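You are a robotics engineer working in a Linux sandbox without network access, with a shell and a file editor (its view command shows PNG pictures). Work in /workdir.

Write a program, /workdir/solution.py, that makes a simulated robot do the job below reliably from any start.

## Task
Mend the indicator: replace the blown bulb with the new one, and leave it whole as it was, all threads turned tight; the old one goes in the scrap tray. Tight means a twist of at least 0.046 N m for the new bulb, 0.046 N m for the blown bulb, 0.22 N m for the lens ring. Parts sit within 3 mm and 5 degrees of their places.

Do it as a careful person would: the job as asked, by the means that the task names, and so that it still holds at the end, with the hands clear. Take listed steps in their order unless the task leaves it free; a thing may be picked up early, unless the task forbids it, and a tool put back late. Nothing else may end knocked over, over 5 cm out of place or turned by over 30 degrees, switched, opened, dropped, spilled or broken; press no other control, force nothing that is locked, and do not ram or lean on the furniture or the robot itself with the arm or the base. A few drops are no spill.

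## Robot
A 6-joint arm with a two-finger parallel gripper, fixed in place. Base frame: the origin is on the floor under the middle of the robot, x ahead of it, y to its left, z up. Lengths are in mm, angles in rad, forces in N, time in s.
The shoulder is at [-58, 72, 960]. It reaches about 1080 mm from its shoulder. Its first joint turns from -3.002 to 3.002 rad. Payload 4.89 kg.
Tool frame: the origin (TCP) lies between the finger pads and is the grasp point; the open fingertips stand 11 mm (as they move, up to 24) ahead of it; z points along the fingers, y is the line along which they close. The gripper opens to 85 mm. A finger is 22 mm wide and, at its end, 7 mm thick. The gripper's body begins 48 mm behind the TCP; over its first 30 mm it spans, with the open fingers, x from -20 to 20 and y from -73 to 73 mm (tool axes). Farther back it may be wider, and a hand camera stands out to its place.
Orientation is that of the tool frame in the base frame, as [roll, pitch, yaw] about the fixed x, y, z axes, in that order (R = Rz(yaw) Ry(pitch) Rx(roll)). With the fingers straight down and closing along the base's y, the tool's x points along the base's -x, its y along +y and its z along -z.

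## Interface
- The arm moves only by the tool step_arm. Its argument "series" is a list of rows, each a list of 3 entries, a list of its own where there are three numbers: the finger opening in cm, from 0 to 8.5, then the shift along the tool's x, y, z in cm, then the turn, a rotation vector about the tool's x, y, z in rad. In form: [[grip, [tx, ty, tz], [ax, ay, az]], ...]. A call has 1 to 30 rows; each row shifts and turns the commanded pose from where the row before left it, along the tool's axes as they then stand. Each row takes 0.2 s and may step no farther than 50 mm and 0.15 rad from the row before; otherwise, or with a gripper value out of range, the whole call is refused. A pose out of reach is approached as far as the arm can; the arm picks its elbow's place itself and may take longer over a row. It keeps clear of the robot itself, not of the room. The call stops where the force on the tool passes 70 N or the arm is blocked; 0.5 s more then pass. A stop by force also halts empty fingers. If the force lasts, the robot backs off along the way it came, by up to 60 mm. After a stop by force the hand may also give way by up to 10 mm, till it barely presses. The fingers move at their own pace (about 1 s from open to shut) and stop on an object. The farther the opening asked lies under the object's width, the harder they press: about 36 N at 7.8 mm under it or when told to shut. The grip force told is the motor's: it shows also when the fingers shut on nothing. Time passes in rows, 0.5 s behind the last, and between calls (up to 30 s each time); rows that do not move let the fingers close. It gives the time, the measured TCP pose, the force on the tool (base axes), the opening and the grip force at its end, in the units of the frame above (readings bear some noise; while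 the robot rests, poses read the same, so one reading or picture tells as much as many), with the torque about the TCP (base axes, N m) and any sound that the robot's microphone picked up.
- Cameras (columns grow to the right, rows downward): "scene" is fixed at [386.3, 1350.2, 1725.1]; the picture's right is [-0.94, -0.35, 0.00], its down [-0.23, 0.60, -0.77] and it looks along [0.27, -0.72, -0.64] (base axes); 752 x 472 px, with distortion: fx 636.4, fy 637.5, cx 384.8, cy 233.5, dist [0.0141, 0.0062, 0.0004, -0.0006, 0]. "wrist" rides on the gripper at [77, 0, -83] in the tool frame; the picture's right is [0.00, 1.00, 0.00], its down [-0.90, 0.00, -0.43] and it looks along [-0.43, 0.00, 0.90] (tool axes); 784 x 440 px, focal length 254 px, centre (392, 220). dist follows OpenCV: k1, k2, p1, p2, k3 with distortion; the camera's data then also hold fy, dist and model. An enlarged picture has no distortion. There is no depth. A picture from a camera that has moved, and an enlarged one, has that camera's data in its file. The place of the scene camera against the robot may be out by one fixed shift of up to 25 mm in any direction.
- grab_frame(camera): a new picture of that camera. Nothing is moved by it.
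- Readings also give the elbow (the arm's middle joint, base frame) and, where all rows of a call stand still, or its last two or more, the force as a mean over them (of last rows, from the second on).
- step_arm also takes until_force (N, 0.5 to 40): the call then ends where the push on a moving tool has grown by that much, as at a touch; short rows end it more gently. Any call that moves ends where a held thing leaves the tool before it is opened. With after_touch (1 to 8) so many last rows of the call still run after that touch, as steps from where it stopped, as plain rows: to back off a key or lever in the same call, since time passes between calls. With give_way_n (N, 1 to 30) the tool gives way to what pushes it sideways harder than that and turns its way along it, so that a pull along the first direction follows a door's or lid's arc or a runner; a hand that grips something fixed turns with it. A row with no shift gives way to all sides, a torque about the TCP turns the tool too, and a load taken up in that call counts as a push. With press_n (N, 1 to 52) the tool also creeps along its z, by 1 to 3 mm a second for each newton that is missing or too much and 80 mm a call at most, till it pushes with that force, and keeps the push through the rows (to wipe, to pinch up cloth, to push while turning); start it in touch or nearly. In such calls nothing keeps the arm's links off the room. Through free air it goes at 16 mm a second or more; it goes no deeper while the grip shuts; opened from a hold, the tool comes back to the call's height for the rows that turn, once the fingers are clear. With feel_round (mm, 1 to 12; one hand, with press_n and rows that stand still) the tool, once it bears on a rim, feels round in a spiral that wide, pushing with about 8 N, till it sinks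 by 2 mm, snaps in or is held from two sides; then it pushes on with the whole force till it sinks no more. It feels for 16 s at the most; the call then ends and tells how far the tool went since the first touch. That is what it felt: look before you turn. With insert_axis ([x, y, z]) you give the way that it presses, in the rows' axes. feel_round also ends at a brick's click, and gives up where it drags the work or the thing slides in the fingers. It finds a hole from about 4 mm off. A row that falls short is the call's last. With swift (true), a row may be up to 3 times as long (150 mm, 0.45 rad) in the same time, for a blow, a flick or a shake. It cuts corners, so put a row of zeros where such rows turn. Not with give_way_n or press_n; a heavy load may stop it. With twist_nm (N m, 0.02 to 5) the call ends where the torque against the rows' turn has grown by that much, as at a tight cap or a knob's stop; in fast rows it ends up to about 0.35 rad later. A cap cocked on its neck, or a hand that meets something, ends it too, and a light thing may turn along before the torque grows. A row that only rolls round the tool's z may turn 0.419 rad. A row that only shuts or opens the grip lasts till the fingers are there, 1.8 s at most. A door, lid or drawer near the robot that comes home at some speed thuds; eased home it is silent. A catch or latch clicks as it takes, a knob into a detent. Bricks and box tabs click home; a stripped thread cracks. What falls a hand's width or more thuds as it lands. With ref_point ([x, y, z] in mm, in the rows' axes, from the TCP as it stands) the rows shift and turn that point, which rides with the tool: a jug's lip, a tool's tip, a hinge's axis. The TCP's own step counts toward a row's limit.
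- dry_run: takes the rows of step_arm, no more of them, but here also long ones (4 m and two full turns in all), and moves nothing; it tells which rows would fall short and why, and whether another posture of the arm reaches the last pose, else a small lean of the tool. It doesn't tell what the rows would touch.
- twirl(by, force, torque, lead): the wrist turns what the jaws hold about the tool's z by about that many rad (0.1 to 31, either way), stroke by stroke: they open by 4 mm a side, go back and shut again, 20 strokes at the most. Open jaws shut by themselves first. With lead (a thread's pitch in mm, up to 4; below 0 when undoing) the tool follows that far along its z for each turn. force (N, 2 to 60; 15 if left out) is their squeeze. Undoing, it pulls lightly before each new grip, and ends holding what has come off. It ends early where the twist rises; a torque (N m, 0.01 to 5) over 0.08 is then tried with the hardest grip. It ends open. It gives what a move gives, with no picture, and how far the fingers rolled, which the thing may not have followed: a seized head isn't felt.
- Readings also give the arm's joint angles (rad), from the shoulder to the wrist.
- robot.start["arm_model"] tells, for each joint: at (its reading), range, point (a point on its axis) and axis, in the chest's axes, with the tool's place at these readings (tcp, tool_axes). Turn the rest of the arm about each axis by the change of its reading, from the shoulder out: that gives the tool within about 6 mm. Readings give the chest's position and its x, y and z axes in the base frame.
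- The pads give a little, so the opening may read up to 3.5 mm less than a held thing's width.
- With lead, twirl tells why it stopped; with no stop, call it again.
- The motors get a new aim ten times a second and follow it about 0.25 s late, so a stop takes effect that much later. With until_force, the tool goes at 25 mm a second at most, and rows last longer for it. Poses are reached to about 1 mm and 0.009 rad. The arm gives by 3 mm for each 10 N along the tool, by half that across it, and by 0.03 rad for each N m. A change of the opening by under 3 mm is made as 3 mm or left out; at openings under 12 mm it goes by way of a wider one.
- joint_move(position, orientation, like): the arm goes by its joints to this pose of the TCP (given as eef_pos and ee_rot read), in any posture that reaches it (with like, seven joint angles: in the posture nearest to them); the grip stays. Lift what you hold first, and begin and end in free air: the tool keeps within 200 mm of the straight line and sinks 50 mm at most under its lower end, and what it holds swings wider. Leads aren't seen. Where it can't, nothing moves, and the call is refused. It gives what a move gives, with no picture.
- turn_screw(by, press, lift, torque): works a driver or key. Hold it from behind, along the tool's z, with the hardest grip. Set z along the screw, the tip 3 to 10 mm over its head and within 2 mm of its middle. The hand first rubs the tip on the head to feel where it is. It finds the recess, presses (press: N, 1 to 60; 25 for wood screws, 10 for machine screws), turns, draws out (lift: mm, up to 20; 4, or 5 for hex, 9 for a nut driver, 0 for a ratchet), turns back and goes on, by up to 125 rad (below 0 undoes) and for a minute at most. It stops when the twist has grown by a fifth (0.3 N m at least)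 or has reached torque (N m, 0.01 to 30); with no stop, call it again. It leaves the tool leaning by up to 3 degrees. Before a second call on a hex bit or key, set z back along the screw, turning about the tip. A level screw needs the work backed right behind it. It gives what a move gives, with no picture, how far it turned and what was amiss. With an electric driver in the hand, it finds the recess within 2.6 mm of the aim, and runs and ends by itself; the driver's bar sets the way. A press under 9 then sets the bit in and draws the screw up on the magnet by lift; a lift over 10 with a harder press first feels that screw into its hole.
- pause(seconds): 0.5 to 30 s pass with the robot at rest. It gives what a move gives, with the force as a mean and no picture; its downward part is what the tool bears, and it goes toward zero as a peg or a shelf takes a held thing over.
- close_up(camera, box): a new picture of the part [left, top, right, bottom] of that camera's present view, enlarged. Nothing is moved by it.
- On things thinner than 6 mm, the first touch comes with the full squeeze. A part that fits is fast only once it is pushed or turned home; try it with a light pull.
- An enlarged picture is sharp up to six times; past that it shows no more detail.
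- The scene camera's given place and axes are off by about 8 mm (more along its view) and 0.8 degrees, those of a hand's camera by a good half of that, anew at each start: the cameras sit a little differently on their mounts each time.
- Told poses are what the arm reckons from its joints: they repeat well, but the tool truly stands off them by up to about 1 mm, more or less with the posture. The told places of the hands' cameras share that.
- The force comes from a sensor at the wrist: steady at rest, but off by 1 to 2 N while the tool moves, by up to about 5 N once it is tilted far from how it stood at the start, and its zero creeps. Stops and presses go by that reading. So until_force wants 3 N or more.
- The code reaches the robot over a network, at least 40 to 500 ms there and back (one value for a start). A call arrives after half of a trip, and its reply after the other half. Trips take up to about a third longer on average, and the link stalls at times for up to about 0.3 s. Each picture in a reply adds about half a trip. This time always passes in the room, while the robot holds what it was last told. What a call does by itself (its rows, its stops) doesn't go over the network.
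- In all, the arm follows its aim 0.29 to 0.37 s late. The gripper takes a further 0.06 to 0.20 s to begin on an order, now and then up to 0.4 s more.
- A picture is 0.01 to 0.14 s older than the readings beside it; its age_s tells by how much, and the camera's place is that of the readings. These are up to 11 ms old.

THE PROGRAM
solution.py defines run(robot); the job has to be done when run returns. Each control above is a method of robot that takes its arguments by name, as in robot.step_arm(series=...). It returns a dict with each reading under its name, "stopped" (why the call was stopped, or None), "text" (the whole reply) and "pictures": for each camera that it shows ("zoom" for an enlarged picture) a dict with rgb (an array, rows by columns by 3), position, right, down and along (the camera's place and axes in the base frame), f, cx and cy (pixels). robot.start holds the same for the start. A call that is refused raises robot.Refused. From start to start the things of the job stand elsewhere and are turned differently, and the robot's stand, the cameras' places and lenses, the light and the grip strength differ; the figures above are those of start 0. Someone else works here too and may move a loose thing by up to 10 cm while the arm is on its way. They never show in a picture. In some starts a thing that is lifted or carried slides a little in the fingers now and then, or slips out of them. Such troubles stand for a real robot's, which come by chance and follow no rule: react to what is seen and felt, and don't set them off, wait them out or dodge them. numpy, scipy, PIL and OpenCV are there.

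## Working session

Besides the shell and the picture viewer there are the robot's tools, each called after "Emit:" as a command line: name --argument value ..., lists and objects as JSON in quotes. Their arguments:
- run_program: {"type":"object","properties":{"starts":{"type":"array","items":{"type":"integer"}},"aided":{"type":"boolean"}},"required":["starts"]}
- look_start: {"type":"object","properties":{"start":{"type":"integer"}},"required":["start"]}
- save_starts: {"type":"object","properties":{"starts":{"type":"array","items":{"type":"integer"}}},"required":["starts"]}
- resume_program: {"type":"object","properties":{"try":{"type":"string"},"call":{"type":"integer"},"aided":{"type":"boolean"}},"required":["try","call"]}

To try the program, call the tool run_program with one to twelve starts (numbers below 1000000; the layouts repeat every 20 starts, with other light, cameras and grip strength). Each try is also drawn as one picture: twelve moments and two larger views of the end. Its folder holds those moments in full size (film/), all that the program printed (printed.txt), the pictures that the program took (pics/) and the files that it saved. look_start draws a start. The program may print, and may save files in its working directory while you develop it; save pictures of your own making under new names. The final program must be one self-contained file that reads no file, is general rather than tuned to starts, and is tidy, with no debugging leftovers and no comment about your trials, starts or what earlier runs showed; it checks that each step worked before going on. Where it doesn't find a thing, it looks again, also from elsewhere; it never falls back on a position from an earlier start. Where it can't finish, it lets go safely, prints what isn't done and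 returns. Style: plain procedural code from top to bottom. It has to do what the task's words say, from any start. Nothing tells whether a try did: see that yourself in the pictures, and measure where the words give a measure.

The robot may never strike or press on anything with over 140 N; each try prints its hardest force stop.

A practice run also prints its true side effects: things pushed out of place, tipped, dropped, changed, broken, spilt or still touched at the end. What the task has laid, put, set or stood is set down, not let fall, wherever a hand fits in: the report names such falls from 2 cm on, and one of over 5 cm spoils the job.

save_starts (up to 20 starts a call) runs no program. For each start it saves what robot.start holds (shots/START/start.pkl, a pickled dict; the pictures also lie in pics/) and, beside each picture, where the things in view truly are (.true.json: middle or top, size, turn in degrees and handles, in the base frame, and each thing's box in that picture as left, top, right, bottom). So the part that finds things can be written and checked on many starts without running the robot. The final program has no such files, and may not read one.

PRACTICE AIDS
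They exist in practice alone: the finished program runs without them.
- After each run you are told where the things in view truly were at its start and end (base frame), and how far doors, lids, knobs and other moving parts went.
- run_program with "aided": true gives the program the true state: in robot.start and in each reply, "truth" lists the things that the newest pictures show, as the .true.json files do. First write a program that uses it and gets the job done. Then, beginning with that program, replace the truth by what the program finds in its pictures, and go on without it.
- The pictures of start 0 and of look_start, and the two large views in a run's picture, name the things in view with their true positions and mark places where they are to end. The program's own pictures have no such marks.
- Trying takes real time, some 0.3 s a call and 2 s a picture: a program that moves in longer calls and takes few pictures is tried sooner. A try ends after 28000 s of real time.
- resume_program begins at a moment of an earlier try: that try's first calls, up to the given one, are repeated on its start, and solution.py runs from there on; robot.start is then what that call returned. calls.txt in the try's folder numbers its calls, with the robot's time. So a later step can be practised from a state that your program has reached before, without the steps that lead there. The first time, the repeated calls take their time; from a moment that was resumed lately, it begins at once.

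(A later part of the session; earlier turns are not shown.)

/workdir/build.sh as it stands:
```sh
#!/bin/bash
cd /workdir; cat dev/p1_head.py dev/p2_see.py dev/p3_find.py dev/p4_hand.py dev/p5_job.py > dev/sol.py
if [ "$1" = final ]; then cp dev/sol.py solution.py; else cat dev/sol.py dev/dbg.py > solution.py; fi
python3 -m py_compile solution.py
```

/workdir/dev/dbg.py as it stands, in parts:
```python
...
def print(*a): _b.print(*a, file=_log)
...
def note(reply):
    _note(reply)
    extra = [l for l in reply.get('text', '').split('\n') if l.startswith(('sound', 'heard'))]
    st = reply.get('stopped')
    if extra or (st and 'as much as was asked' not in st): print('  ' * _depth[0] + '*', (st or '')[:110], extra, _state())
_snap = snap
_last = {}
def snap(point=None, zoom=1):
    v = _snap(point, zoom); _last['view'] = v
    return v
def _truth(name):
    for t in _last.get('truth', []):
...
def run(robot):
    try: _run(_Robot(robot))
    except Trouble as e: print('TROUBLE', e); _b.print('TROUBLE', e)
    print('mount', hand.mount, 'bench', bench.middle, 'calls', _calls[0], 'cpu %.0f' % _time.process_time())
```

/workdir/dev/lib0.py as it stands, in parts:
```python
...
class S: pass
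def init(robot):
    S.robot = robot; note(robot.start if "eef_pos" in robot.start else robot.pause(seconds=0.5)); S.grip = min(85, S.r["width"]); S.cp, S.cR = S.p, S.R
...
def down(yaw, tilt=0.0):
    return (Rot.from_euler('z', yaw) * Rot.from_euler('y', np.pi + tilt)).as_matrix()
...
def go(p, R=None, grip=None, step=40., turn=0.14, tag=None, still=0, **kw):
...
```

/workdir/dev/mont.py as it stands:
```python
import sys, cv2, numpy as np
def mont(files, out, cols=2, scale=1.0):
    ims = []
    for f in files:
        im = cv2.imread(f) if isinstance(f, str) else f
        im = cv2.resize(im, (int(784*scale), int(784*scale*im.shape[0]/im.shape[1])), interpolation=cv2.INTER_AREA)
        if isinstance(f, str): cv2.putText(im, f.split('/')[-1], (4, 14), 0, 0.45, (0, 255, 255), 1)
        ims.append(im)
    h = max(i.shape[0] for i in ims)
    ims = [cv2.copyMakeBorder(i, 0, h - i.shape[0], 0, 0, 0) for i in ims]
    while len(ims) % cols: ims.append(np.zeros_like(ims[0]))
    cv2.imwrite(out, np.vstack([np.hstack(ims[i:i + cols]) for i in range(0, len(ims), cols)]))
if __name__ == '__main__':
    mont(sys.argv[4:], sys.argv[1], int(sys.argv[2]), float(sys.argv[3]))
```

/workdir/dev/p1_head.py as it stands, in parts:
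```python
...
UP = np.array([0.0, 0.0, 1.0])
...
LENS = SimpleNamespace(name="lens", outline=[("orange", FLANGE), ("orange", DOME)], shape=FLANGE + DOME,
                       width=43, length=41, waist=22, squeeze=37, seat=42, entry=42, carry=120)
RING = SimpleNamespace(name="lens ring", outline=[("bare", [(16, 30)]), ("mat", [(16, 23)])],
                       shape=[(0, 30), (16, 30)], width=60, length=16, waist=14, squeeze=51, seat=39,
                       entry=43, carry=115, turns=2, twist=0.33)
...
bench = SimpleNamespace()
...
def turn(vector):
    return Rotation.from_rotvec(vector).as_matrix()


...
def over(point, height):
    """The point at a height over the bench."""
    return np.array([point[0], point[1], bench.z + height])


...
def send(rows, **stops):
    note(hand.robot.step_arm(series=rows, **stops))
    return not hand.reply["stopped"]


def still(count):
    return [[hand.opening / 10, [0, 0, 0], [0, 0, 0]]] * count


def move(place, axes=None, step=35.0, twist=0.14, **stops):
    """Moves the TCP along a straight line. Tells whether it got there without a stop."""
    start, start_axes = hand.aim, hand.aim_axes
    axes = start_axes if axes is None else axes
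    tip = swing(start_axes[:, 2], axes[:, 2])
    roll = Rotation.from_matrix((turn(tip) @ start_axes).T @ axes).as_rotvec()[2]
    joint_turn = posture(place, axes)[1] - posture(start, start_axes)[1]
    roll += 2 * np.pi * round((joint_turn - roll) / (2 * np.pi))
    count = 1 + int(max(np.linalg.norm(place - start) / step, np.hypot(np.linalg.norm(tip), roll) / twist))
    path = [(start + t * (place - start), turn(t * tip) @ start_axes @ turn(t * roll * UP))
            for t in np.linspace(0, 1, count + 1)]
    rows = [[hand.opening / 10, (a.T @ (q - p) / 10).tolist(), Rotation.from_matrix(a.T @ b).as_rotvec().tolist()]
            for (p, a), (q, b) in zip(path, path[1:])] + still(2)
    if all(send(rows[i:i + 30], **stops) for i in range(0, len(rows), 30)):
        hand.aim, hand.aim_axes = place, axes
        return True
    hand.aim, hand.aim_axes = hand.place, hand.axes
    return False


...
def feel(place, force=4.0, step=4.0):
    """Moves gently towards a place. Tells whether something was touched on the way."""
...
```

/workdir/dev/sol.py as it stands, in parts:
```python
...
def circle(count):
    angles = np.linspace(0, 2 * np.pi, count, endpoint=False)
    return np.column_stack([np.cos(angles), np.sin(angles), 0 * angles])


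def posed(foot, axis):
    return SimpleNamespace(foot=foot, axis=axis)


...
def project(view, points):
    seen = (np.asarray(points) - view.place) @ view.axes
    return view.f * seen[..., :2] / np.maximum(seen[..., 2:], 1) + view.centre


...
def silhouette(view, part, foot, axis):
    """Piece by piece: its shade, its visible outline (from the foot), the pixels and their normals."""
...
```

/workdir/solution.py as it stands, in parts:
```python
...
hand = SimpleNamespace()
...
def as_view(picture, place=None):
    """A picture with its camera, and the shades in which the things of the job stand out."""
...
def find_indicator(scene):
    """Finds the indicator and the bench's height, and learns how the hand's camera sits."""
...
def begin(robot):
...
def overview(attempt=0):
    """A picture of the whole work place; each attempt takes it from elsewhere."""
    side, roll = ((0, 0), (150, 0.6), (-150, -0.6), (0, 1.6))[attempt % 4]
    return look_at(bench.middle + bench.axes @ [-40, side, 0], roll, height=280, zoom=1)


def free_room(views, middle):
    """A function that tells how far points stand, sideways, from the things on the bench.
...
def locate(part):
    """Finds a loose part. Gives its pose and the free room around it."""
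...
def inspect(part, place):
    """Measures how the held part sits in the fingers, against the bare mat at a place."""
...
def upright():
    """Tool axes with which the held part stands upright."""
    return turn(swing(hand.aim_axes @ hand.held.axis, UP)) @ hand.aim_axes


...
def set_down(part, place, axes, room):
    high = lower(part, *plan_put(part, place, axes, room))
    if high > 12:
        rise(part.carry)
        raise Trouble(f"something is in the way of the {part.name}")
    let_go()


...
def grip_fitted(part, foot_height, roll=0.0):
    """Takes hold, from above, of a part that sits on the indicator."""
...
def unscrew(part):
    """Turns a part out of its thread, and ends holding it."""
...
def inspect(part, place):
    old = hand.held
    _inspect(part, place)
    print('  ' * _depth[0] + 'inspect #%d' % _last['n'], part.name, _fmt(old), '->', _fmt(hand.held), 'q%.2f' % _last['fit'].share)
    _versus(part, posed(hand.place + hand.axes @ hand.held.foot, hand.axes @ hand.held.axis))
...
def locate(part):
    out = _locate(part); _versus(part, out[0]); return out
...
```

```bash
cd /workdir; d=$(ls -d runs/* | tail -1); ls $d; cut -c1-200 $d/log.txt
```

```text
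calls.txt
film
film.png
log.txt
pics
printed.txt
solution.py
> find_indicator view
find_indicator -> None @[636.8 284.1 875. ] t25 w85.1 F[ 1.5 -1.   0.3] T0.09
> take_off lens ring
  > unscrew lens ring
    close_on lens ring P([700.1 299.6 780. ] [0. 0. 1.]) 60 -> None @[700.  299.2 800.6] t46 w59.7 F[ 2.7 -3.6  0.6] T0.09
    close_on lens ring P([700.1 299.6 781.5] [0. 0. 1.]) 60 -> None @[700.4 299.7 801.1] t72 w59.1 F[ 0.8 -0.7 -0.8] T0.05
    close_on lens ring P([700.1 299.6 783.1] [0. 0. 1.]) 60 -> None @[699.7 299.2 800.8] t98 w59.7 F[ 3.  -4.  -0.8] T0.00
    is_fast -> False @[699.5 299.8 808.1] t111 w59.7 F[ 0.1 -1.3 -1.4] T0.02
  unscrew -> None @[699.5 299.8 808.1] t111 w59.7 F[ 0.1 -1.3 -1.4] T0.02
  free_spot fn -> [570.1 299.6 741. ] @[699.6 299.6 852.2] t114 w59.7 F[-0.1 -1.  -1.4] T0.02
  inspect #43 lens ring P([ 0.6  0.4 17.3] [-0.001  0.002 -1.   ]) -> P([-2.2  0.1 22.1] [-0.007  0.002 -1.   ]) q0.61
     truth lens ring err [ 3.   1.  -2.8] tilt 0.5 vs 0
  > set_down lens ring [570.1 299.6 741. ] z[ 0.01  0.   -1.  ]x[-0.95 -0.3  -0.01] fn
    lower lens ring [568.  298.8 763. ] z[ 0.01  0.   -1.  ]x[-0.95 -0.3  -0.01] -> -3.32 @[568.3 299.6 759.7] t130 w59.7 F[ 0.5 -0.3  0.7] T0.03
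  set_down -> None @[568.2 299.5 855.4] t134 w70.3 F[-0.3 -0.8 -0.1] T0.01
take_off -> None @[568.2 299.5 855.4] t134 w70.3 F[-0.3 -0.8 -0.1] T0.01
> take_off lens
  close_on lens P([700.1 299.6 783. ] [0. 0. 1.]) 43 -> None @[700.1 299.4 815.6] t148 w41.9 F[ 0.4 -0.1 -0.8] T0.03
  free_spot fn -> [590.1 189.6 741. ] @[699.7 299.3 860.5] t152 w41.9 F[ 0.8 -0.7 -1.4] T0.02
  inspect #58 lens P([-0.1  0.4 32.4] [-0.002 -0.007 -1.   ]) -> P([-1.7  0.  25.9] [ 0.36  -0.005 -0.933]) q0.75
     truth lens err [-5.8 -1.1  6.3] tilt 21.0 vs 0
  > set_down lens [590.1 189.6 741. ] z[-0.36 -0.04 -0.93]x[-0.93 -0.09  0.36] fn
    lower lens [597.8 190.5 765.7] z[-0.36 -0.04 -0.93]x[-0.93 -0.09  0.36] -> 11.66 @[597.1 190.1 777.4] t162 w41.9 F[ 0.3 -0.4 -0.7] T0.00
  set_down -> None @[596.9 190.2 856.1] t166 w52.5 F[ 0.6 -0.2 -1.2] T-0.01
take_off -> None @[596.9 190.2 856.1] t166 w52.5 F[ 0.6 -0.2 -1.2] T-0.01
> scrap_blown
  locate_tray -> ([718.5  59.4 745. ], False, fn) @[717.3  67.  934.5] t172 w52.5 F[ 0.6 -0.3  0.5] T0.02
  > unscrew blown bulb
    close_on blown bulb P([700.1 299.6 768.5] [0. 0. 1.]) 25 -> None @[700.5 299.6 813.8] t184 w24.4 F[-0.1 -0.9  0. ] T0.02
    is_fast -> False @[700.6 299.7 820.8] t192 w24.4 F[ 0.5 -0.4 -0.4] T0.01
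  unscrew -> None @[700.6 299.7 820.8] t192 w24.4 F[ 0.5 -0.4 -0.4] T0.01
  > set_down blown bulb [718.5  59.4 745. ] z[-0.73 -0.18 -0.66]x[-0.64 -0.16  0.75] fn
    lower blown bulb [726.2  51.9 780.3] z[-0.52  0.54 -0.66]x[-0.46  0.47  0.75] -> -1.34 @[725.8  51.5 779. ] t206 w24.4 F[ 0.7  1.2 -0.5] T0.12
  set_down -> None @[725.7  52.3 856. ] t210 w34.0 F[ 1.   1.  -1.2] T0.11
  locate_tray -> ([718.6  59.5 745. ], True, fn) @[717.8  67.5 934.7] t216 w85.1 F[ 0.4 -0.4 -0.7] T0.02
scrap_blown -> None @[717.8  67.5 934.7] t216 w85.1 F[ 0.4 -0.4 -0.7] T0.02
> fit_new
  > put_on new bulb
    > fetch new bulb
      > pick new bulb
        locate new bulb -> (P([781.2 418.2 747.8] [ 0.912 -0.383  0.15 ] q0.99), fn) @[788.4 415.2 851.1] t237 w85.1 F[1.  0.  0.5] T0.02
           truth new bulb err [ 0.9 -0.5  0.2] tilt 81.4 vs 81
        plan_grip new bulb P([781.2 418.2 747.8] [ 0.912 -0.383  0.15 ] q0.99) fn -> ([810.9 405.7 768.5], z[ 0.18 -0.08 -0.98]x[-0.9   0.38 -0.2 ], 25) @[788.4 415.2 851.1] t237 w85.1 F[1.  0.  0.5] 
        check #95 q0.99
        close_on new bulb P([781.2 418.2 747.8] [ 0.912 -0.383  0.15 ] q0.99) 25 -> None @[811.6 406.2 768.7] t253 w24.1 F[ 0.1 -0.6  0.4] T0.04
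      pick -> fn @[811.8 406.4 840.7] t257 w24.4 F[ 0.2 -0.9 -1.2] T0.03
      free_spot fn -> [620.1 429.6 741. ] @[811.8 406.4 840.7] t257 w24.4 F[ 0.2 -0.9 -1.2] T0.03
      inspect #102 new bulb P([36.2 -0.7 13.9] [-0.999  0.002  0.051]) -> P([35.1 -0.2 15.4] [-0.999  0.014  0.032]) q0.99
         truth new bulb err [ 2.   0.8 -1.1] tilt 91.8 vs 92
      > set_down new bulb [620.1 429.6 741. ] z[ 0.15  0.08 -0.99]x[-0.88 -0.44 -0.17] fn
        lower new bulb [621.5 430.  770.3] z[ 0.15  0.08 -0.99]x[-0.88 -0.44 -0.17] -> -2.08 @[621.6 430.1 768.2] t270 w24.1 F[0.5 0.3 0.9] T0.02
      set_down -> None @[621.5 429.9 856.3] t273 w34.0 F[ 0.6 -1.4 -0.7] T0.03
      > pick new bulb
        locate new bulb -> (P([591.1 414.9 747.9] [0.88  0.452 0.148] q0.99), fn) @[596.9 416.5 850.9] t293 w85.1 F[ 0.6 -0.6 -0.3] T0.01
           truth new bulb err [0.1 0.1 0.3] tilt 81.5 vs 81
        plan_grip new bulb P([591.1 414.9 747.9] [0.88  0.452 0.148] q0.99) fn -> ([628.7 430.7 768.2], z[-0.64 -0.05 -0.76]x[-0.76 -0.06  0.64], 25) @[596.9 416.5 850.9] t293 w85.1 F[ 0.6 -0.6 -0.3] 
        check #119 q0.99
        close_on new bulb P([591.1 414.9 747.9] [0.88  0.452 0.148] q0.99) 25 -> None @[629.  430.7 768.2] t308 w26.4 F[-0.4  1.3 -1.4] T0.13
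      pick -> fn @[628.6 430.8 840.9] t311 w26.4 F[-0.5  0.7 -1.9] T0.06
      free_spot fn -> [620.1 429.6 741. ] @[628.6 430.8 840.9] t311 w26.4 F[-0.5  0.7 -1.9] T0.06
      inspect #126 new bulb P([ 16.9 -12.6  40.5] [-0.608  0.374 -0.7  ]) -> P([ 15.4 -11.5  42.5] [-0.535  0.361 -0.764]) q0.94
         truth new bulb err [0.1 0.3 0.7] tilt 40.2 vs 44
    fetch -> fn @[575.6 407.7 840.9] t314 w26.4 F[ 0.6 -0.2 -1.3] T0.03
    lower new bulb [690.6 291.1 814.2] z[ 0.45  0.46 -0.76]x[-0.84 -0.06 -0.53] -> 1.53 @[691.5 290.5 815.7] t323 w25.7 F[-0.6 -2.8  1.2] T0.16
  put_on -> None @[692.2 290.5 855.7] t327 w35.6 F[ 1.5 -0.3  0.6] T0.08
  > screw_tight new bulb
    close_on new bulb P([700.1 299.6 769.3] [0. 0. 1.]) 25 -> None @[700.8 299.4 814.9] t339 w24.8 F[-1.5 -2.9  0.5] T0.01
    * stopped in row 22: the torque grew by the amount asked; the commanded pose is now the measured one [] @[701. 300. 814.] t346 w24.4 F[ 2.2 -0.4  0.1] T-0.04
    is_fast -> True @[701.  300.  813.9] t357 w24.4 F[-0.2  0.1 -0.2] T0.14
  screw_tight -> 0.25 @[700.2 299.5 856. ] t360 w34.0 F[ 1.  -0.7 -0.4] T0.00
fit_new -> None @[700.2 299.5 856. ] t360 w34.0 F[ 1.  -0.7 -0.4] T0.00
> fit_lens
  > put_on lens
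    > fetch lens
      > pick lens
        locate lens -> (P([584.2 188.4 744.2] [0.011 0.003 1.   ] q0.86), fn) @[583.7 190.7 863.2] t379 w85.1 F[ 1.  -0.2  0.1] T0.01
           truth lens err [ 0.5 -0.5  4.7] tilt 0.7 vs 0
        plan_grip lens P([584.2 188.4 744.2] [0.011 0.003 1.   ] q0.86) fn -> ([584.5 188.5 776.5], z[ 0.  0. -1.]x[-0.99 -0.16 -0.  ], 43) @[583.7 190.7 863.2] t379 w85.1 F[ 1.  -0.2  0.1] T0.01
        check #159 q0.99
        close_on lens P([584.2 188.4 744.2] [0.011 0.003 1.   ] q0.86) 43 -> None @[583.5 189.3 777.1] t394 w42.2 F[-0.4 -0.5 -0.7] T0.02
      pick -> fn @[583.1 189.4 861.5] t398 w42.2 F[ 0.  -0.5 -1.5] T-0.01
      free_spot fn -> [580.1 209.6 741. ] @[583.1 189.4 861.5] t398 w42.2 F[ 0.  -0.5 -1.5] T-0.01
      inspect #166 lens P([-0.7 -1.1 32.7] [-0.011  0.003 -1.   ]) -> P([-1.6  0.2 36.9] [-0.137 -0.002 -0.991]) q0.83
         truth lens err [ 3.7  0.  -0.1] tilt 7.9 vs 0
    fetch -> fn @[529.4 203.2 861.5] t399 w42.2 F[ 0.8 -0.5 -0.6] T0.02
    lower lens [702.9 293.6 819.3] z[-0.05  0.13 -0.99]x[ 0.39 -0.91 -0.14] -> 2.36 @[702.  294.6 821.7] t415 w42.2 F[1.2 0.1 0.2] T0.04
  put_on -> None @[702.2 294.6 855.8] t418 w52.8 F[ 0.8 -0.5 -1.2] T0.02
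fit_lens -> None @[702.2 294.6 855.8] t418 w52.8 F[ 0.8 -0.5 -1.2] T0.02
> fit_ring
  > put_on lens ring
    > fetch lens ring
      > pick lens ring
        locate lens ring -> (P([566.9 299.1 738. ] [0.096 0.038 0.995] q0.62), fn) @[566.6 299.5 857.7] t439 w85.1 F[ 0.9 -1.  -0.6] T0.02
           truth lens ring err [ 0.7 -0.6 -2. ] tilt 5.9 vs 0
        plan_grip lens ring P([566.9 299.1 738. ] [0.096 0.038 0.995] q0.62) fn -> ([567.  299.2 762.5], z[-0.09 -0.04 -1.  ]x[-0.93 -0.36  0.1 ], 60) @[566.6 299.5 857.7] t439 w85.1 F[ 0.9 -1.  -0.6]
        check #184 q0.98
        close_on lens ring P([566.9 299.1 738. ] [0.096 0.038 0.995] q0.62) 60 -> None @[567.1 299.3 764. ] t454 w59.7 F[0.2 0.5 0.1] T0.03
      pick -> fn @[567.3 299.3 857.5] t457 w59.7 F[ 0.8 -0.5 -1.2] T-0.01
      free_spot fn -> [570.1 299.6 741. ] @[567.3 299.3 857.5] t457 w59.7 F[ 0.8 -0.5 -1.2] T-0.01
      inspect #191 lens ring P([-2.4 -0.1 25.8] [-0.001  0.002 -1.   ]) -> P([-5.9  0.2 27.3] [ 0.103  0.002 -0.995]) q0.70
         truth lens ring err [ 2.9  0.7 -3.8] tilt 5.7 vs 6
    fetch -> fn @[522.2 285.1 857.6] t459 w59.7 F[ 0.7 -0.7 -0.6] T0.00
    lower lens ring [700.5 296.6 811.7] z[ 0.   -0.1  -0.99]x[ 0.04 -0.99  0.1 ] -> 15.35 @[700.3 297.1 827.1] t473 w59.7 F[ 0.3 -1.  -0.4] T0.01
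    free_spot fn -> [570.1 299.6 741. ] @[700.6 296.6 856.5] t475 w59.7 F[ 0.4 -0.7 -1.1] T-0.01
    inspect #198 lens ring P([-5.9  0.2 27.3] [ 0.103  0.002 -0.995]) -> P([-6.   0.1 26.9] [ 0.171  0.004 -0.985]) q0.74
       truth lens ring err [ 3.   0.6 -3. ] tilt 9.6 vs 10
    lower lens ring [700.4 298.3 811.6] z[ 0.   -0.17 -0.99]x[ 0.04 -0.98  0.17] -> 16.64 @[700.5 298.5 828.2] t491 w59.7 F[ 0.7 -0.1 -0.4] T-0.01
    free_spot fn -> [570.1 299.6 741. ] @[700.7 298.3 855.8] t492 w59.7 F[ 0.3 -0.9 -1.4] T-0.01
    inspect #204 lens ring P([-6.   0.1 26.9] [ 0.171  0.004 -0.985]) -> P([-6.2  0.2 26.8] [ 0.176  0.003 -0.984]) q0.75
       truth lens ring err [ 3.5  0.8 -3.4] tilt 9.7 vs 10
    lower lens ring [700.6 296.8 811.5] z[ 0.   -0.18 -0.98]x[ 0.04 -0.98  0.18] -> 17.23 @[700.3 297.6 828.7] t508 w59.7 F[ 0.8  0.1 -0.1] T-0.01
    free_spot fn -> [570.1 299.6 741. ] @[700.5 297.5 856.4] t510 w59.7 F[ 0.  -1.5 -1.4] T0.01
    inspect #210 lens ring P([-6.2  0.2 26.8] [ 0.176  0.003 -0.984]) -> P([-5.9  0.2 26.8] [ 0.199  0.002 -0.98 ]) q0.74
       truth lens ring err [ 2.8  0.2 -2.7] tilt 11.3 vs 12
    lower lens ring [700.4 300.6 811.4] z[ 0.01 -0.2  -0.98]x[ 0.04 -0.98  0.2 ] -> -3.99 @[700.4 300.5 807.4] t531 w59.7 F[ 0.7 -1.1  0.1] T0.02
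    free_spot fn -> [570.1 299.6 741. ] @[700.4 300.  856.3] t533 w58.4 F[-0.9 -0.5 -1. ] T0.04
    inspect #217 lens ring P([-5.9  0.2 26.8] [ 0.199  0.002 -0.98 ]) -> P([-9.4  0.1 35.8] [ 0.193  0.005 -0.981]) q0.79
       truth lens ring err [ 2.9  1.4 -3.8] tilt 11.0 vs 11
    lower lens ring [700.7 294.3 820.9] z[ 0.   -0.19 -0.98]x[ 0.04 -0.98  0.19] -> 15.01 @[700.9 294.5 835.9] t551 w58.4 F[-0.4  0.   0. ] T0.05
    free_spot fn -> [570.1 299.6 741. ] @[701.  293.7 855.8] t552 w58.4 F[ 0.1 -0.9 -2. ] T0.01
    inspect #224 lens ring P([-9.4  0.1 35.8] [ 0.193  0.005 -0.981]) -> P([-12.8  -0.1  35.6] [ 0.4    0.027 -0.916]) q0.78
       truth lens ring err [ 3.3  1.  -3.2] tilt 23.4 vs 24
    lower lens ring [699.4 294.1 821.7] z[ 0.01  0.4  -0.92]x[-0.04  0.92  0.4 ] -> 12.70 @[700.  293.5 834.4] t571 w58.4 F[ 1.   1.  -0.4] T0.04
    free_spot fn -> [570.1 299.6 741. ] @[700.1 293.2 856.6] t572 w58.4 F[ 1.8  0.4 -1.1] T0.06
    inspect #231 lens ring P([-12.8  -0.1  35.6] [ 0.4    0.027 -0.916]) -> P([-9.6  0.  35.4] [ 0.214  0.011 -0.977]) q0.78
       truth lens ring err [ 3.   0.9 -3.3] tilt 12.1 vs 12
    !! put_on the lens ring does not go on @[522.7 285.4 856.4] t577 w58.4 F[ 1.2 -0.1 -0.5] T0.00
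  !! fit_ring the lens ring does not go on @[522.7 285.4 856.4] t577 w58.4 F[ 1.2 -0.1 -0.5] T0.00
TROUBLE the lens ring does not go on
mount [-1.3 -3.8  5.6 -5.6  4.3  5.4] bench [700.1 299.6 741. ] calls 231 cpu 6
```

```bash
cd /workdir; python3 - <<'E'
s=open('dev/dbg.py').read()
s=s.replace("v = _snap(point, zoom); _last['view'] = v\n","""v = _snap(point, zoom); _last['view'] = v
    _views[_last['n']] = dict(place=v.place, axes=v.axes, f=v.f, centre=v.centre, truth=_last['truth'], p=hand.place, R=hand.axes, w=hand.reply['width'])
""")
s=s.replace("_last = {}\n","_last = {}; _views = {}\n")
s=s.replace("    print('mount'","    import pickle; pickle.dump(dict(views=_views, bench=vars(bench), shoulder=hand.shoulder), open('views.pkl', 'wb'))\n    print('mount'")
open('dev/dbg.py','w').write(s)
E
cat dev/lib0.py > solution.py; cat >> solution.py <<'E'

def run(robot):
    init(robot)
    go([550, 300, 900], down(0), still=3)
    for dz, roll, n in ((0.004, 0, 28), (0.004, 0.05, 28), (0.008, -0.05, 28), (0.012, 0.05, 28), (0.02, -0.05, 28), (0.0149, 0, 28), (0.05, 0.1, 10), (0.1, -0.1, 10), (0.03, 0.4, 4), (0.1, -0.4, 4)):
        p = S.p
        note(robot.step_arm(series=[[8.5, [0, 0, dz], [0, 0, roll]]] * n + [[8.5, [0, 0, 0], [0, 0, 0]]] * 2))
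        print(dz, roll, 'want %.2f' % (dz * n * 10), S.p - p)
E
```

```text
(no output)
```

Emit:
run_program --starts '[3]'

```text
start 3: the program ran to its end; ended at 57 s after 11 calls; force stops 0; side effects: none; picture: runs/015_start3/film.png
truly, at the start (base frame, mm): indicator lens middle [700.0, 300.0, 802.0], turned -90.0 degrees; new bulb middle [801.0, 410.0, 751.0], turned -152.0 degrees; lens ring middle [700.0, 300.0, 787.0], turned -90.0 degrees; scrap tray top [720.0, 60.0, 744.0], turned -90.0 degrees; scrap tray middle [720.0, 60.0, 757.0], turned -90.0 degrees
truly, at the end (base frame, mm): indicator lens middle [700.0, 300.0, 802.0], turned -90.0 degrees; new bulb middle [801.0, 410.0, 751.0], turned -152.0 degrees; lens ring middle [700.0, 300.0, 787.0], turned -90.0 degrees; scrap tray top [720.0, 60.0, 744.0], turned -90.0 degrees; spare holder middle [710.0, 490.0, 754.0], turned -90.0 degrees; scrap tray middle [720.0, 60.0, 757.0], turned -90.0 degrees; leaflet middle [993.0, 295.0, 873.0], turned -85.0 degrees
0.004 0 want 1.12 [ 0.  -0.1  0. ]
0.004 0.05 want 1.12 [ 0.1 -0.2  0. ]
0.008 -0.05 want 2.24 [-0.2  0.1 -2.5]
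0.012 0.05 want 3.36 [ 0.5  0.7 -3.3]
0.02 -0.05 want 5.60 [-0.2 -0.1 -5.7]
0.0149 0 want 4.17 [ 0.4 -0.7 -1.9]
0.05 0.1 want 5.00 [-0.8 -0.1 -5.4]
0.1 -0.1 want 10.00 [  0.1   0.2 -10.5]
0.03 0.4 want 1.20 [ 0.  -0.2 -0.7]
0.1 -0.4 want 4.00 [ 0.3  0.1 -4. ]
```

```bash
cd /workdir; cat dev/lib0.py > solution.py; cat >> solution.py <<'E'

def run(robot):
    init(robot)
    go([550, 300, 900], down(0), still=3)
    for roll, n in ((0.004, 28), (0.014, 28), (-0.0104, 28), (0.0014, 28), (0.0006, 28), (-0.0206, 28)):
        R = S.R
        note(robot.step_arm(series=[[8.5, [0, 0, 0], [0, 0, roll]]] * n + [[8.5, [0, 0, 0], [0, 0, 0]]] * 2))
        print(roll, 'want %.3f' % (roll * n), Rot.from_matrix(R.T @ S.R).as_rotvec() * 1000)
    for d in ([0.004, 0, 0.3], [0.014, 0.006, -0.3], [0.104, -0.104, 0]):
        p, R = S.p, S.R
        note(robot.step_arm(series=[[8.5, d, [0, 0, 0]]] * 28 + [[8.5, [0, 0, 0], [0, 0, 0]]] * 2))
        print(np.array(d) * 280, R.T @ (S.p - p))
E
```

```text
(no output)
```

Emit:
run_program --starts '[3]'

```text
start 3: the program ran to its end; ended at 66 s after 10 calls; force stops 0; side effects: none; picture: runs/016_start3/film.png
truly, at the start (base frame, mm): indicator lens middle [700.0, 300.0, 802.0], turned -90.0 degrees; new bulb middle [801.0, 410.0, 751.0], turned -152.0 degrees; lens ring middle [700.0, 300.0, 787.0], turned -90.0 degrees; scrap tray top [720.0, 60.0, 744.0], turned -90.0 degrees; scrap tray middle [720.0, 60.0, 757.0], turned -90.0 degrees
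truly, at the end (base frame, mm): indicator lens middle [700.0, 300.0, 802.0], turned -90.0 degrees; new bulb middle [801.0, 410.0, 751.0], turned -152.0 degrees; lens ring middle [700.0, 300.0, 787.0], turned -90.0 degrees; scrap tray top [720.0, 60.0, 744.0], turned -90.0 degrees; scrap tray middle [720.0, 60.0, 757.0], turned -90.0 degrees; spare holder middle [710.0, 490.0, 754.0], turned -90.0 degrees
0.004 want 0.112 [ -1.07   2.   113.19]
0.014 want 0.392 [ -0.    -0.23 387.  ]
-0.0104 want -0.291 [   2.17   -0.14 -289.  ]
0.0014 want 0.039 [-2.19  0.02 34.  ]
0.0006 want 0.017 [ 0.19 -0.01 18.  ]
-0.0206 want -0.577 [   1.55    1.89 -574.19]
[ 1.12  0.   84.  ] [-0.1   0.18 84.  ]
[  3.92   1.68 -84.  ] [  2.88   2.29 -83.7 ]
[ 29.12 -29.12   0.  ] [ 27.87 -27.6   -0.23]
```

```bash
cd /workdir; python3 - <<'E'
s=open('dev/p1_head.py').read()
a=s.index("    path = [(start + t"); b=s.index("    if all(send(rows[i:i + 30]")
s=s[:a]+'''    rows, here, here_axes = [], start, start_axes
    for t in np.linspace(0, 1, count + 1)[1:]:
        # The robot takes shifts in tenths of a millimetre; each row makes up for the rounding before it.
        shift = np.round(here_axes.T @ (start + t * (place - start) - here), 1)
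        next_axes = turn(t * tip) @ start_axes @ turn(t * roll * UP)
        rows.append([hand.opening / 10, (shift / 10).tolist(),
                     Rotation.from_matrix(here_axes.T @ next_axes).as_rotvec().tolist()])
        here, here_axes = here + here_axes @ shift, next_axes
    rows += still(2)
'''+s[b:]
s=s.replace("hand.aim, hand.aim_axes = place, axes\n        return True","hand.aim, hand.aim_axes = here, axes\n        return True")
open('dev/p1_head.py','w').write(s)
E
./build.sh; cat >> solution.py <<'E'
def _run(robot):
    begin(robot)
    find_indicator(as_view(robot.start["pictures"]["scene"]))
    room = free_room([overview()], bench.middle)
    for part, off in ((RING, [-130, -50, 0]), (LENS, [-130, 60, 0])):
        unscrew(part) if part is RING else grip_fitted(part, part.seat)
        feel(over(hand.aim, part.carry), 8)
        place = bench.middle + bench.axes @ off
        held = hand.held
        inspect(part, place); hand.held = held
        set_down(part, place, upright(), room)
    for part in (RING, LENS): locate(part)
E
```

```text
(no output)
```

Emit:
run_program --starts '[0,1,5,9]' --aided true

```text
start 0: the program ran to its end; ended at 201 s after 79 calls; force stops 0; side effects: none; picture: runs/017_start0/film.png
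truly, at the start (base frame, mm): indicator lens middle [700.0, 450.0, 802.0], turned -90.0 degrees; new bulb middle [746.0, 626.0, 751.0], turned 100.0 degrees; lens ring middle [700.0, 450.0, 787.0], turned -90.0 degrees; scrap tray top [720.0, 210.0, 744.0], turned -90.0 degrees
truly, at the end (base frame, mm): indicator lens middle [571.0, 509.0, 760.0], turned -81.0 degrees; new bulb middle [746.0, 626.0, 751.0], turned 100.0 degrees; lens ring middle [570.0, 400.0, 748.0], turned -106.0 degrees; blown bulb middle [700.0, 450.0, 790.0], turned -90.0 degrees; spare holder middle [706.0, 607.0, 754.0], turned -112.0 degrees; scrap tray middle [720.0, 210.0, 757.0], turned -90.0 degrees; leaflet middle [990.0, 514.0, 873.0], turned -103.0 degrees

start 1: the program ran to its end; ended at 194 s after 81 calls; force stops 0; side effects: none; picture: runs/017_start1/film.png
truly, at the start (base frame, mm): indicator lens middle [650.0, 400.0, 802.0], turned -90.0 degrees; new bulb middle [619.0, 494.0, 751.0], turned -126.0 degrees; lens ring middle [650.0, 400.0, 787.0], turned -90.0 degrees; scrap tray top [670.0, 160.0, 744.0], turned -90.0 degrees
truly, at the end (base frame, mm): indicator lens middle [520.0, 461.0, 760.0], turned -80.0 degrees; new bulb middle [619.0, 494.0, 751.0], turned -126.0 degrees; lens ring middle [521.0, 349.0, 748.0], turned -108.0 degrees; blown bulb middle [650.0, 400.0, 790.0], turned -90.0 degrees; scrap tray top [670.0, 160.0, 744.0], turned -90.0 degrees; spare holder middle [660.0, 590.0, 754.0], turned -90.0 degrees; scrap tray middle [670.0, 160.0, 757.0], turned -90.0 degrees; leaflet middle [903.0, 320.0, 873.0], turned -95.0 degrees

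start 5: the program ran to its end; ended at 202 s after 81 calls; force stops 0; side effects: none; picture: runs/017_start5/film.png
truly, at the start (base frame, mm): indicator lens middle [250.0, 750.0, 802.0], turned 0.0 degrees; new bulb middle [-16.0, 812.0, 751.0], turned -6.0 degrees; lens ring middle [250.0, 750.0, 787.0], turned 0.0 degrees; scrap tray top [490.0, 770.0, 744.0], turned 0.0 degrees; spare holder middle [60.0, 760.0, 754.0], turned 0.0 degrees
truly, at the end (base frame, mm): indicator lens middle [190.0, 620.0, 760.0], turned 1.0 degrees; lens ring middle [300.0, 620.0, 748.0], turned -25.0 degrees; blown bulb middle [250.0, 750.0, 790.0], turned 0.0 degrees; scrap tray top [490.0, 770.0, 744.0], turned 0.0 degrees; spare holder middle [60.0, 760.0, 754.0], turned 0.0 degrees; scrap tray middle [490.0, 770.0, 757.0], turned 0.0 degrees; leaflet middle [192.0, 1010.0, 873.0], turned -3.0 degrees

start 9: the program ran to its end; ended at 160 s after 60 calls; force stops 0; side effects: rw lens is still touched; picture: runs/017_start9/film.png
truly, at the start (base frame, mm): indicator lens middle [600.0, 350.0, 802.0], turned -90.0 degrees; new bulb middle [501.0, 419.0, 755.0], turned -114.0 degrees; lens ring middle [600.0, 350.0, 787.0], turned -90.0 degrees; scrap tray top [620.0, 110.0, 744.0], turned -90.0 degrees; spare holder middle [501.0, 454.0, 754.0], turned -90.0 degrees
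truly, at the end (base frame, mm): indicator lens middle [469.0, 411.0, 848.0], turned -79.0 degrees; new bulb middle [508.0, 417.0, 755.0], turned -43.0 degrees; lens ring middle [469.0, 300.0, 748.0], turned -109.0 degrees; blown bulb middle [600.0, 350.0, 790.0], turned -90.0 degrees; scrap tray top [620.0, 110.0, 744.0], turned -90.0 degrees; spare holder middle [501.0, 454.0, 754.0], turned -90.0 degrees; scrap tray middle [620.0, 110.0, 757.0], turned -90.0 degrees; leaflet middle [869.0, 389.0, 873.0], turned -84.0 degrees
TROUBLE something is in the way of the lens
```

```bash
cd /workdir; for d in runs/017*; do echo $d; grep -E "inspect|truth|locate|\*|TROUBLE|lower" $d/log.txt | cut -c1-170; done; ls runs/017_start0/pics | grep png | tr '\n' ' '
```

```text
runs/017_start0
inspect #43 lens ring P([-0.3  0.6 21.3] [ 0.002  0.001 -1.   ]) -> P([-3.7  0.2 25.1] [ 0.001  0.005 -1.   ]) q0.67
   truth lens ring err [ 2.6  1.  -3.9] tilt 0.2 vs 0
  lower lens ring [570.2 398.6 761.8] z[-0. -0. -1.]x[-0.9  -0.44  0.  ] -> -0.78 @[570.2 399.2 761. ] t127 w59.3 F[ 0.7 -0.1 -0.1] T0.02
inspect #56 lens P([-0.1  0.7 32.9] [-0.  0. -1.]) -> P([-1.7 -0.2 33.9] [-0.1    0.01  -0.995]) q0.86
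   truth lens err [ 3.1  1.1 -1.2] tilt 5.6 vs 0
  lower lens [570.3 508.6 773.4] z[-0.  0. -1.]x[-0.83 -0.56 -0.  ] -> 0.20 @[570.9 508.8 773.6] t158 w42.7 F[ 0.6  0.6 -0.1] T0.03
locate lens ring -> (P([570.  399.5 737.5] [ 0.097 -0.019  0.995] q0.65), fn) @[569.7 399.7 856.1] t179 w85.2 F[ 0.3  0.  -0.4] T0.00
   truth lens ring err [ 0.8 -0.6 -2.5] tilt 5.7 vs 0
locate lens -> (P([571.2 509.2 743.1] [0.001 0.001 1.   ] q0.92), fn) @[571.  506.3 862. ] t200 w85.2 F[ 0.2  0.4 -0.3] T0.02
   truth lens err [0.2 0.2 3.6] tilt 0.1 vs 0
runs/017_start1
inspect #43 lens ring P([ 0.3  0.6 21.1] [-0.002 -0.002 -1.   ]) -> P([-3.4  0.5 26.1] [ 0.     0.004 -1.   ]) q0.67
   truth lens ring err [ 2.7  1.6 -3.6] tilt 0.1 vs 0
  lower lens ring [520.7 349.5 762.1] z[ 0. -0. -1.]x[-0.91 -0.4  -0.  ] -> 0.32 @[521.2 349.2 762.4] t121 w59.1 F[-0.3 -0.1  0.9] T0.01
inspect #57 lens P([-0.6 -0.2 32.7] [-0.004  0.002 -1.   ]) -> P([-2.   0.2 33.9] [-0.117  0.015 -0.993]) q0.84
   truth lens err [ 3.7  2.2 -0.6] tilt 6.6 vs 0
  lower lens [519.7 459.6 773.6] z[ 0.  0. -1.]x[-0.84 -0.55 -0.  ] -> 0.20 @[519.8 460.1 773.8] t152 w42.7 F[-0.3 -0.2  0.7] T0.02
locate lens ring -> (P([520.8 349.4 738.3] [0.076 0.056 0.996] q0.62), fn) @[520.8 349.9 856.8] t174 w84.7 F[0.1 0.2 0. ] T0.01
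   truth lens ring err [ 0.4  0.8 -1.8] tilt 5.4 vs 0
locate lens -> (P([520.5 460.3 743.5] [-0.006  0.005  1.   ] q0.90), fn) @[520.6 456.8 862.8] t194 w84.7 F[-0.5 -0.3  0.1] T-0.01
   truth lens err [ 0.4 -0.6  4. ] tilt 0.5 vs 0
runs/017_start5
inspect #43 lens ring P([ 0.2 -0.1 21.2] [ 0.  0. -1.]) -> P([-2.1  0.3 26. ] [ 0.     0.006 -1.   ]) q0.68
   truth lens ring err [ 1.   2.4 -3.9] tilt 0.4 vs 0
  lower lens ring [300.  620.  761.7] z[-0.  0. -1.]x[-0.54 -0.84  0.  ] -> 0.52 @[300.1 620.4 762.2] t125 w59.1 F[-0.9  0.1  0.3] T0.01
inspect #57 lens P([-0.6 -0.6 32.4] [ 0.     0.001 -1.   ]) -> P([-1.7  0.4 32.6] [-0.119 -0.009 -0.993]) q0.84
   truth lens err [ 0.8  3.2 -0.6] tilt 6.9 vs 0
  lower lens [189.2 619.3 772.9] z[-0.  0. -1.]x[-0.41 -0.91  0.  ] -> -0.80 @[189.3 618.3 772.1] t157 w42.7 F[-0.2  0.1  0.4] T0.00
locate lens ring -> (P([299.  619.7 737.2] [ 0.108 -0.019  0.994] q0.62), fn) @[298.8 621.2 856.4] t181 w84.7 F[-0.9  0.6  0.5] T-0.01
   truth lens ring err [-0.1 -0.4 -2.8] tilt 6.3 vs 0
locate lens -> (P([189.5 619.4 743.3] [-0.002 -0.004  1.   ] q0.89), fn) @[191.4 619.3 862.9] t202 w84.7 F[ 0.6  0.1 -0.1] T-0.01
   truth lens err [-0.5 -0.7  3.8] tilt 0.3 vs 0
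runs/017_start9
inspect #43 lens ring P([ 0.1 -0.1 21. ] [-0.002 -0.001 -1.   ]) -> P([-2.5  0.  25.7] [-0.001 -0.002 -1.   ]) q0.66
   truth lens ring err [ 2.4  0.4 -4.2] tilt 0.1 vs 0
  lower lens ring [469.8 300.4 761.6] z[ 0.  0. -1.]x[-0.93 -0.36 -0.  ] -> 0.22 @[469.9 299.6 761.8] t128 w59.6 F[0.2 0.1 0.5] T0.01
inspect #57 lens P([ 0.1 -0.4 32.8] [ 0.    -0.001 -1.   ]) -> P([-1.1 -0.2 33.3] [-0.097  0.008 -0.995]) q0.87
   truth lens err [ 3.3  0.9 -0.3] tilt 5.6 vs 0
  lower lens [470.3 410.7 773.3] z[ 0. -0. -1.]x[-0.85 -0.52  0.  ] -> 14.10 @[470.2 411.3 787.4] t157 w42.8 F[-0.2 -0.5 -0.3] T0.01
TROUBLE something is in the way of the lens
000_scene.png 000_wrist.png 002_wrist.png 005_zoom.png 007_zoom.png 010_zoom.png 012_zoom.png 015_zoom.png 017_zoom.png 020_wrist.png 057_zoom.png 074_zoom.png 083_wrist.png 085_zoom.png 087_zoom.png 091_zoom.png 093_wrist.png 095_zoom.png 098_zoom.png 101_zoom.png 
```

```bash
cd /workdir; cat > dev/ld.py <<'E'
from sol import *
import sol, pickle, glob
from mont import mont
np.set_printoptions(precision=2, suppress=True, linewidth=170)
def load(run):
    d = pickle.load(open(f'runs/{run}/views.pkl', 'rb'))
    files = [f for f in sorted(glob.glob(f'runs/{run}/pics/*.png')) if '/000_' not in f]
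    assert len(files) == len(d['views']), (len(files), len(d['views']))
    vars(bench).update(d['bench']); hand.shoulder = d['shoulder']
    out = {}
    for f, (n, v) in zip(files, sorted(d['views'].items())):
        out[n] = SimpleNamespace(file=f, n=n, **v)
    return out
def shades(v):
    v.rgb = cv2.imread(v.file)[:, :, ::-1].copy()
    v.shade = as_view(dict(rgb=v.rgb, position=v.place, right=v.axes[:, 0], down=v.axes[:, 1], along=v.axes[:, 2], f=v.f, cx=0, cy=0)).shade
    return v
def true(v, name):
    return [t for t in v.truth if t['name'].endswith(name) and 'centre' in t][0]
def draw(v, part, pose, im=None, colour=(0, 0, 255), k=1):
    im = cv2.resize(v.rgb[:, :, ::-1], None, fx=k, fy=k, interpolation=cv2.INTER_CUBIC) if im is None else im
    for _, _, px, _ in silhouette(v, part, pose.foot, pose.axis):
        for p in px: cv2.circle(im, tuple(np.round((p + .5) * k - .5).astype(int).tolist()), 1, colour, -1)
    return im
def crop(im, v, point, half, k=1):
    u, w = (project(v, point) * k).astype(int)
    im = cv2.copyMakeBorder(im, half, half, half, half, 0)
    return im[w:w + 2 * half, u:u + 2 * half]
E
cat > dev/t6.py <<'E'
from ld import *
ims = []
V = load('017_start0'); K = sorted(V); print(K)
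for i, part in ((8, RING), (11, RING), (12, RING), (9, LENS), (15, LENS), (16, LENS)):
    v = shades(V[K[i]]); t = true(v, part.name)
    pose = posed(np.array(t['centre']) - (part.length / 2 - (part is LENS) * .5) * UP, UP)
    ims.append(crop(draw(v, part, pose, k=2), v, t['centre'], 330 if i < 10 else 220, 2))
mont(ims, 'pics/a.png', 3, 0.66)
E
python3 dev/t6.py
```

```text
[2, 4, 6, 8, 10, 12, 14, 16, 43, 56, 63, 65, 67, 70, 72, 74, 76, 79]
```

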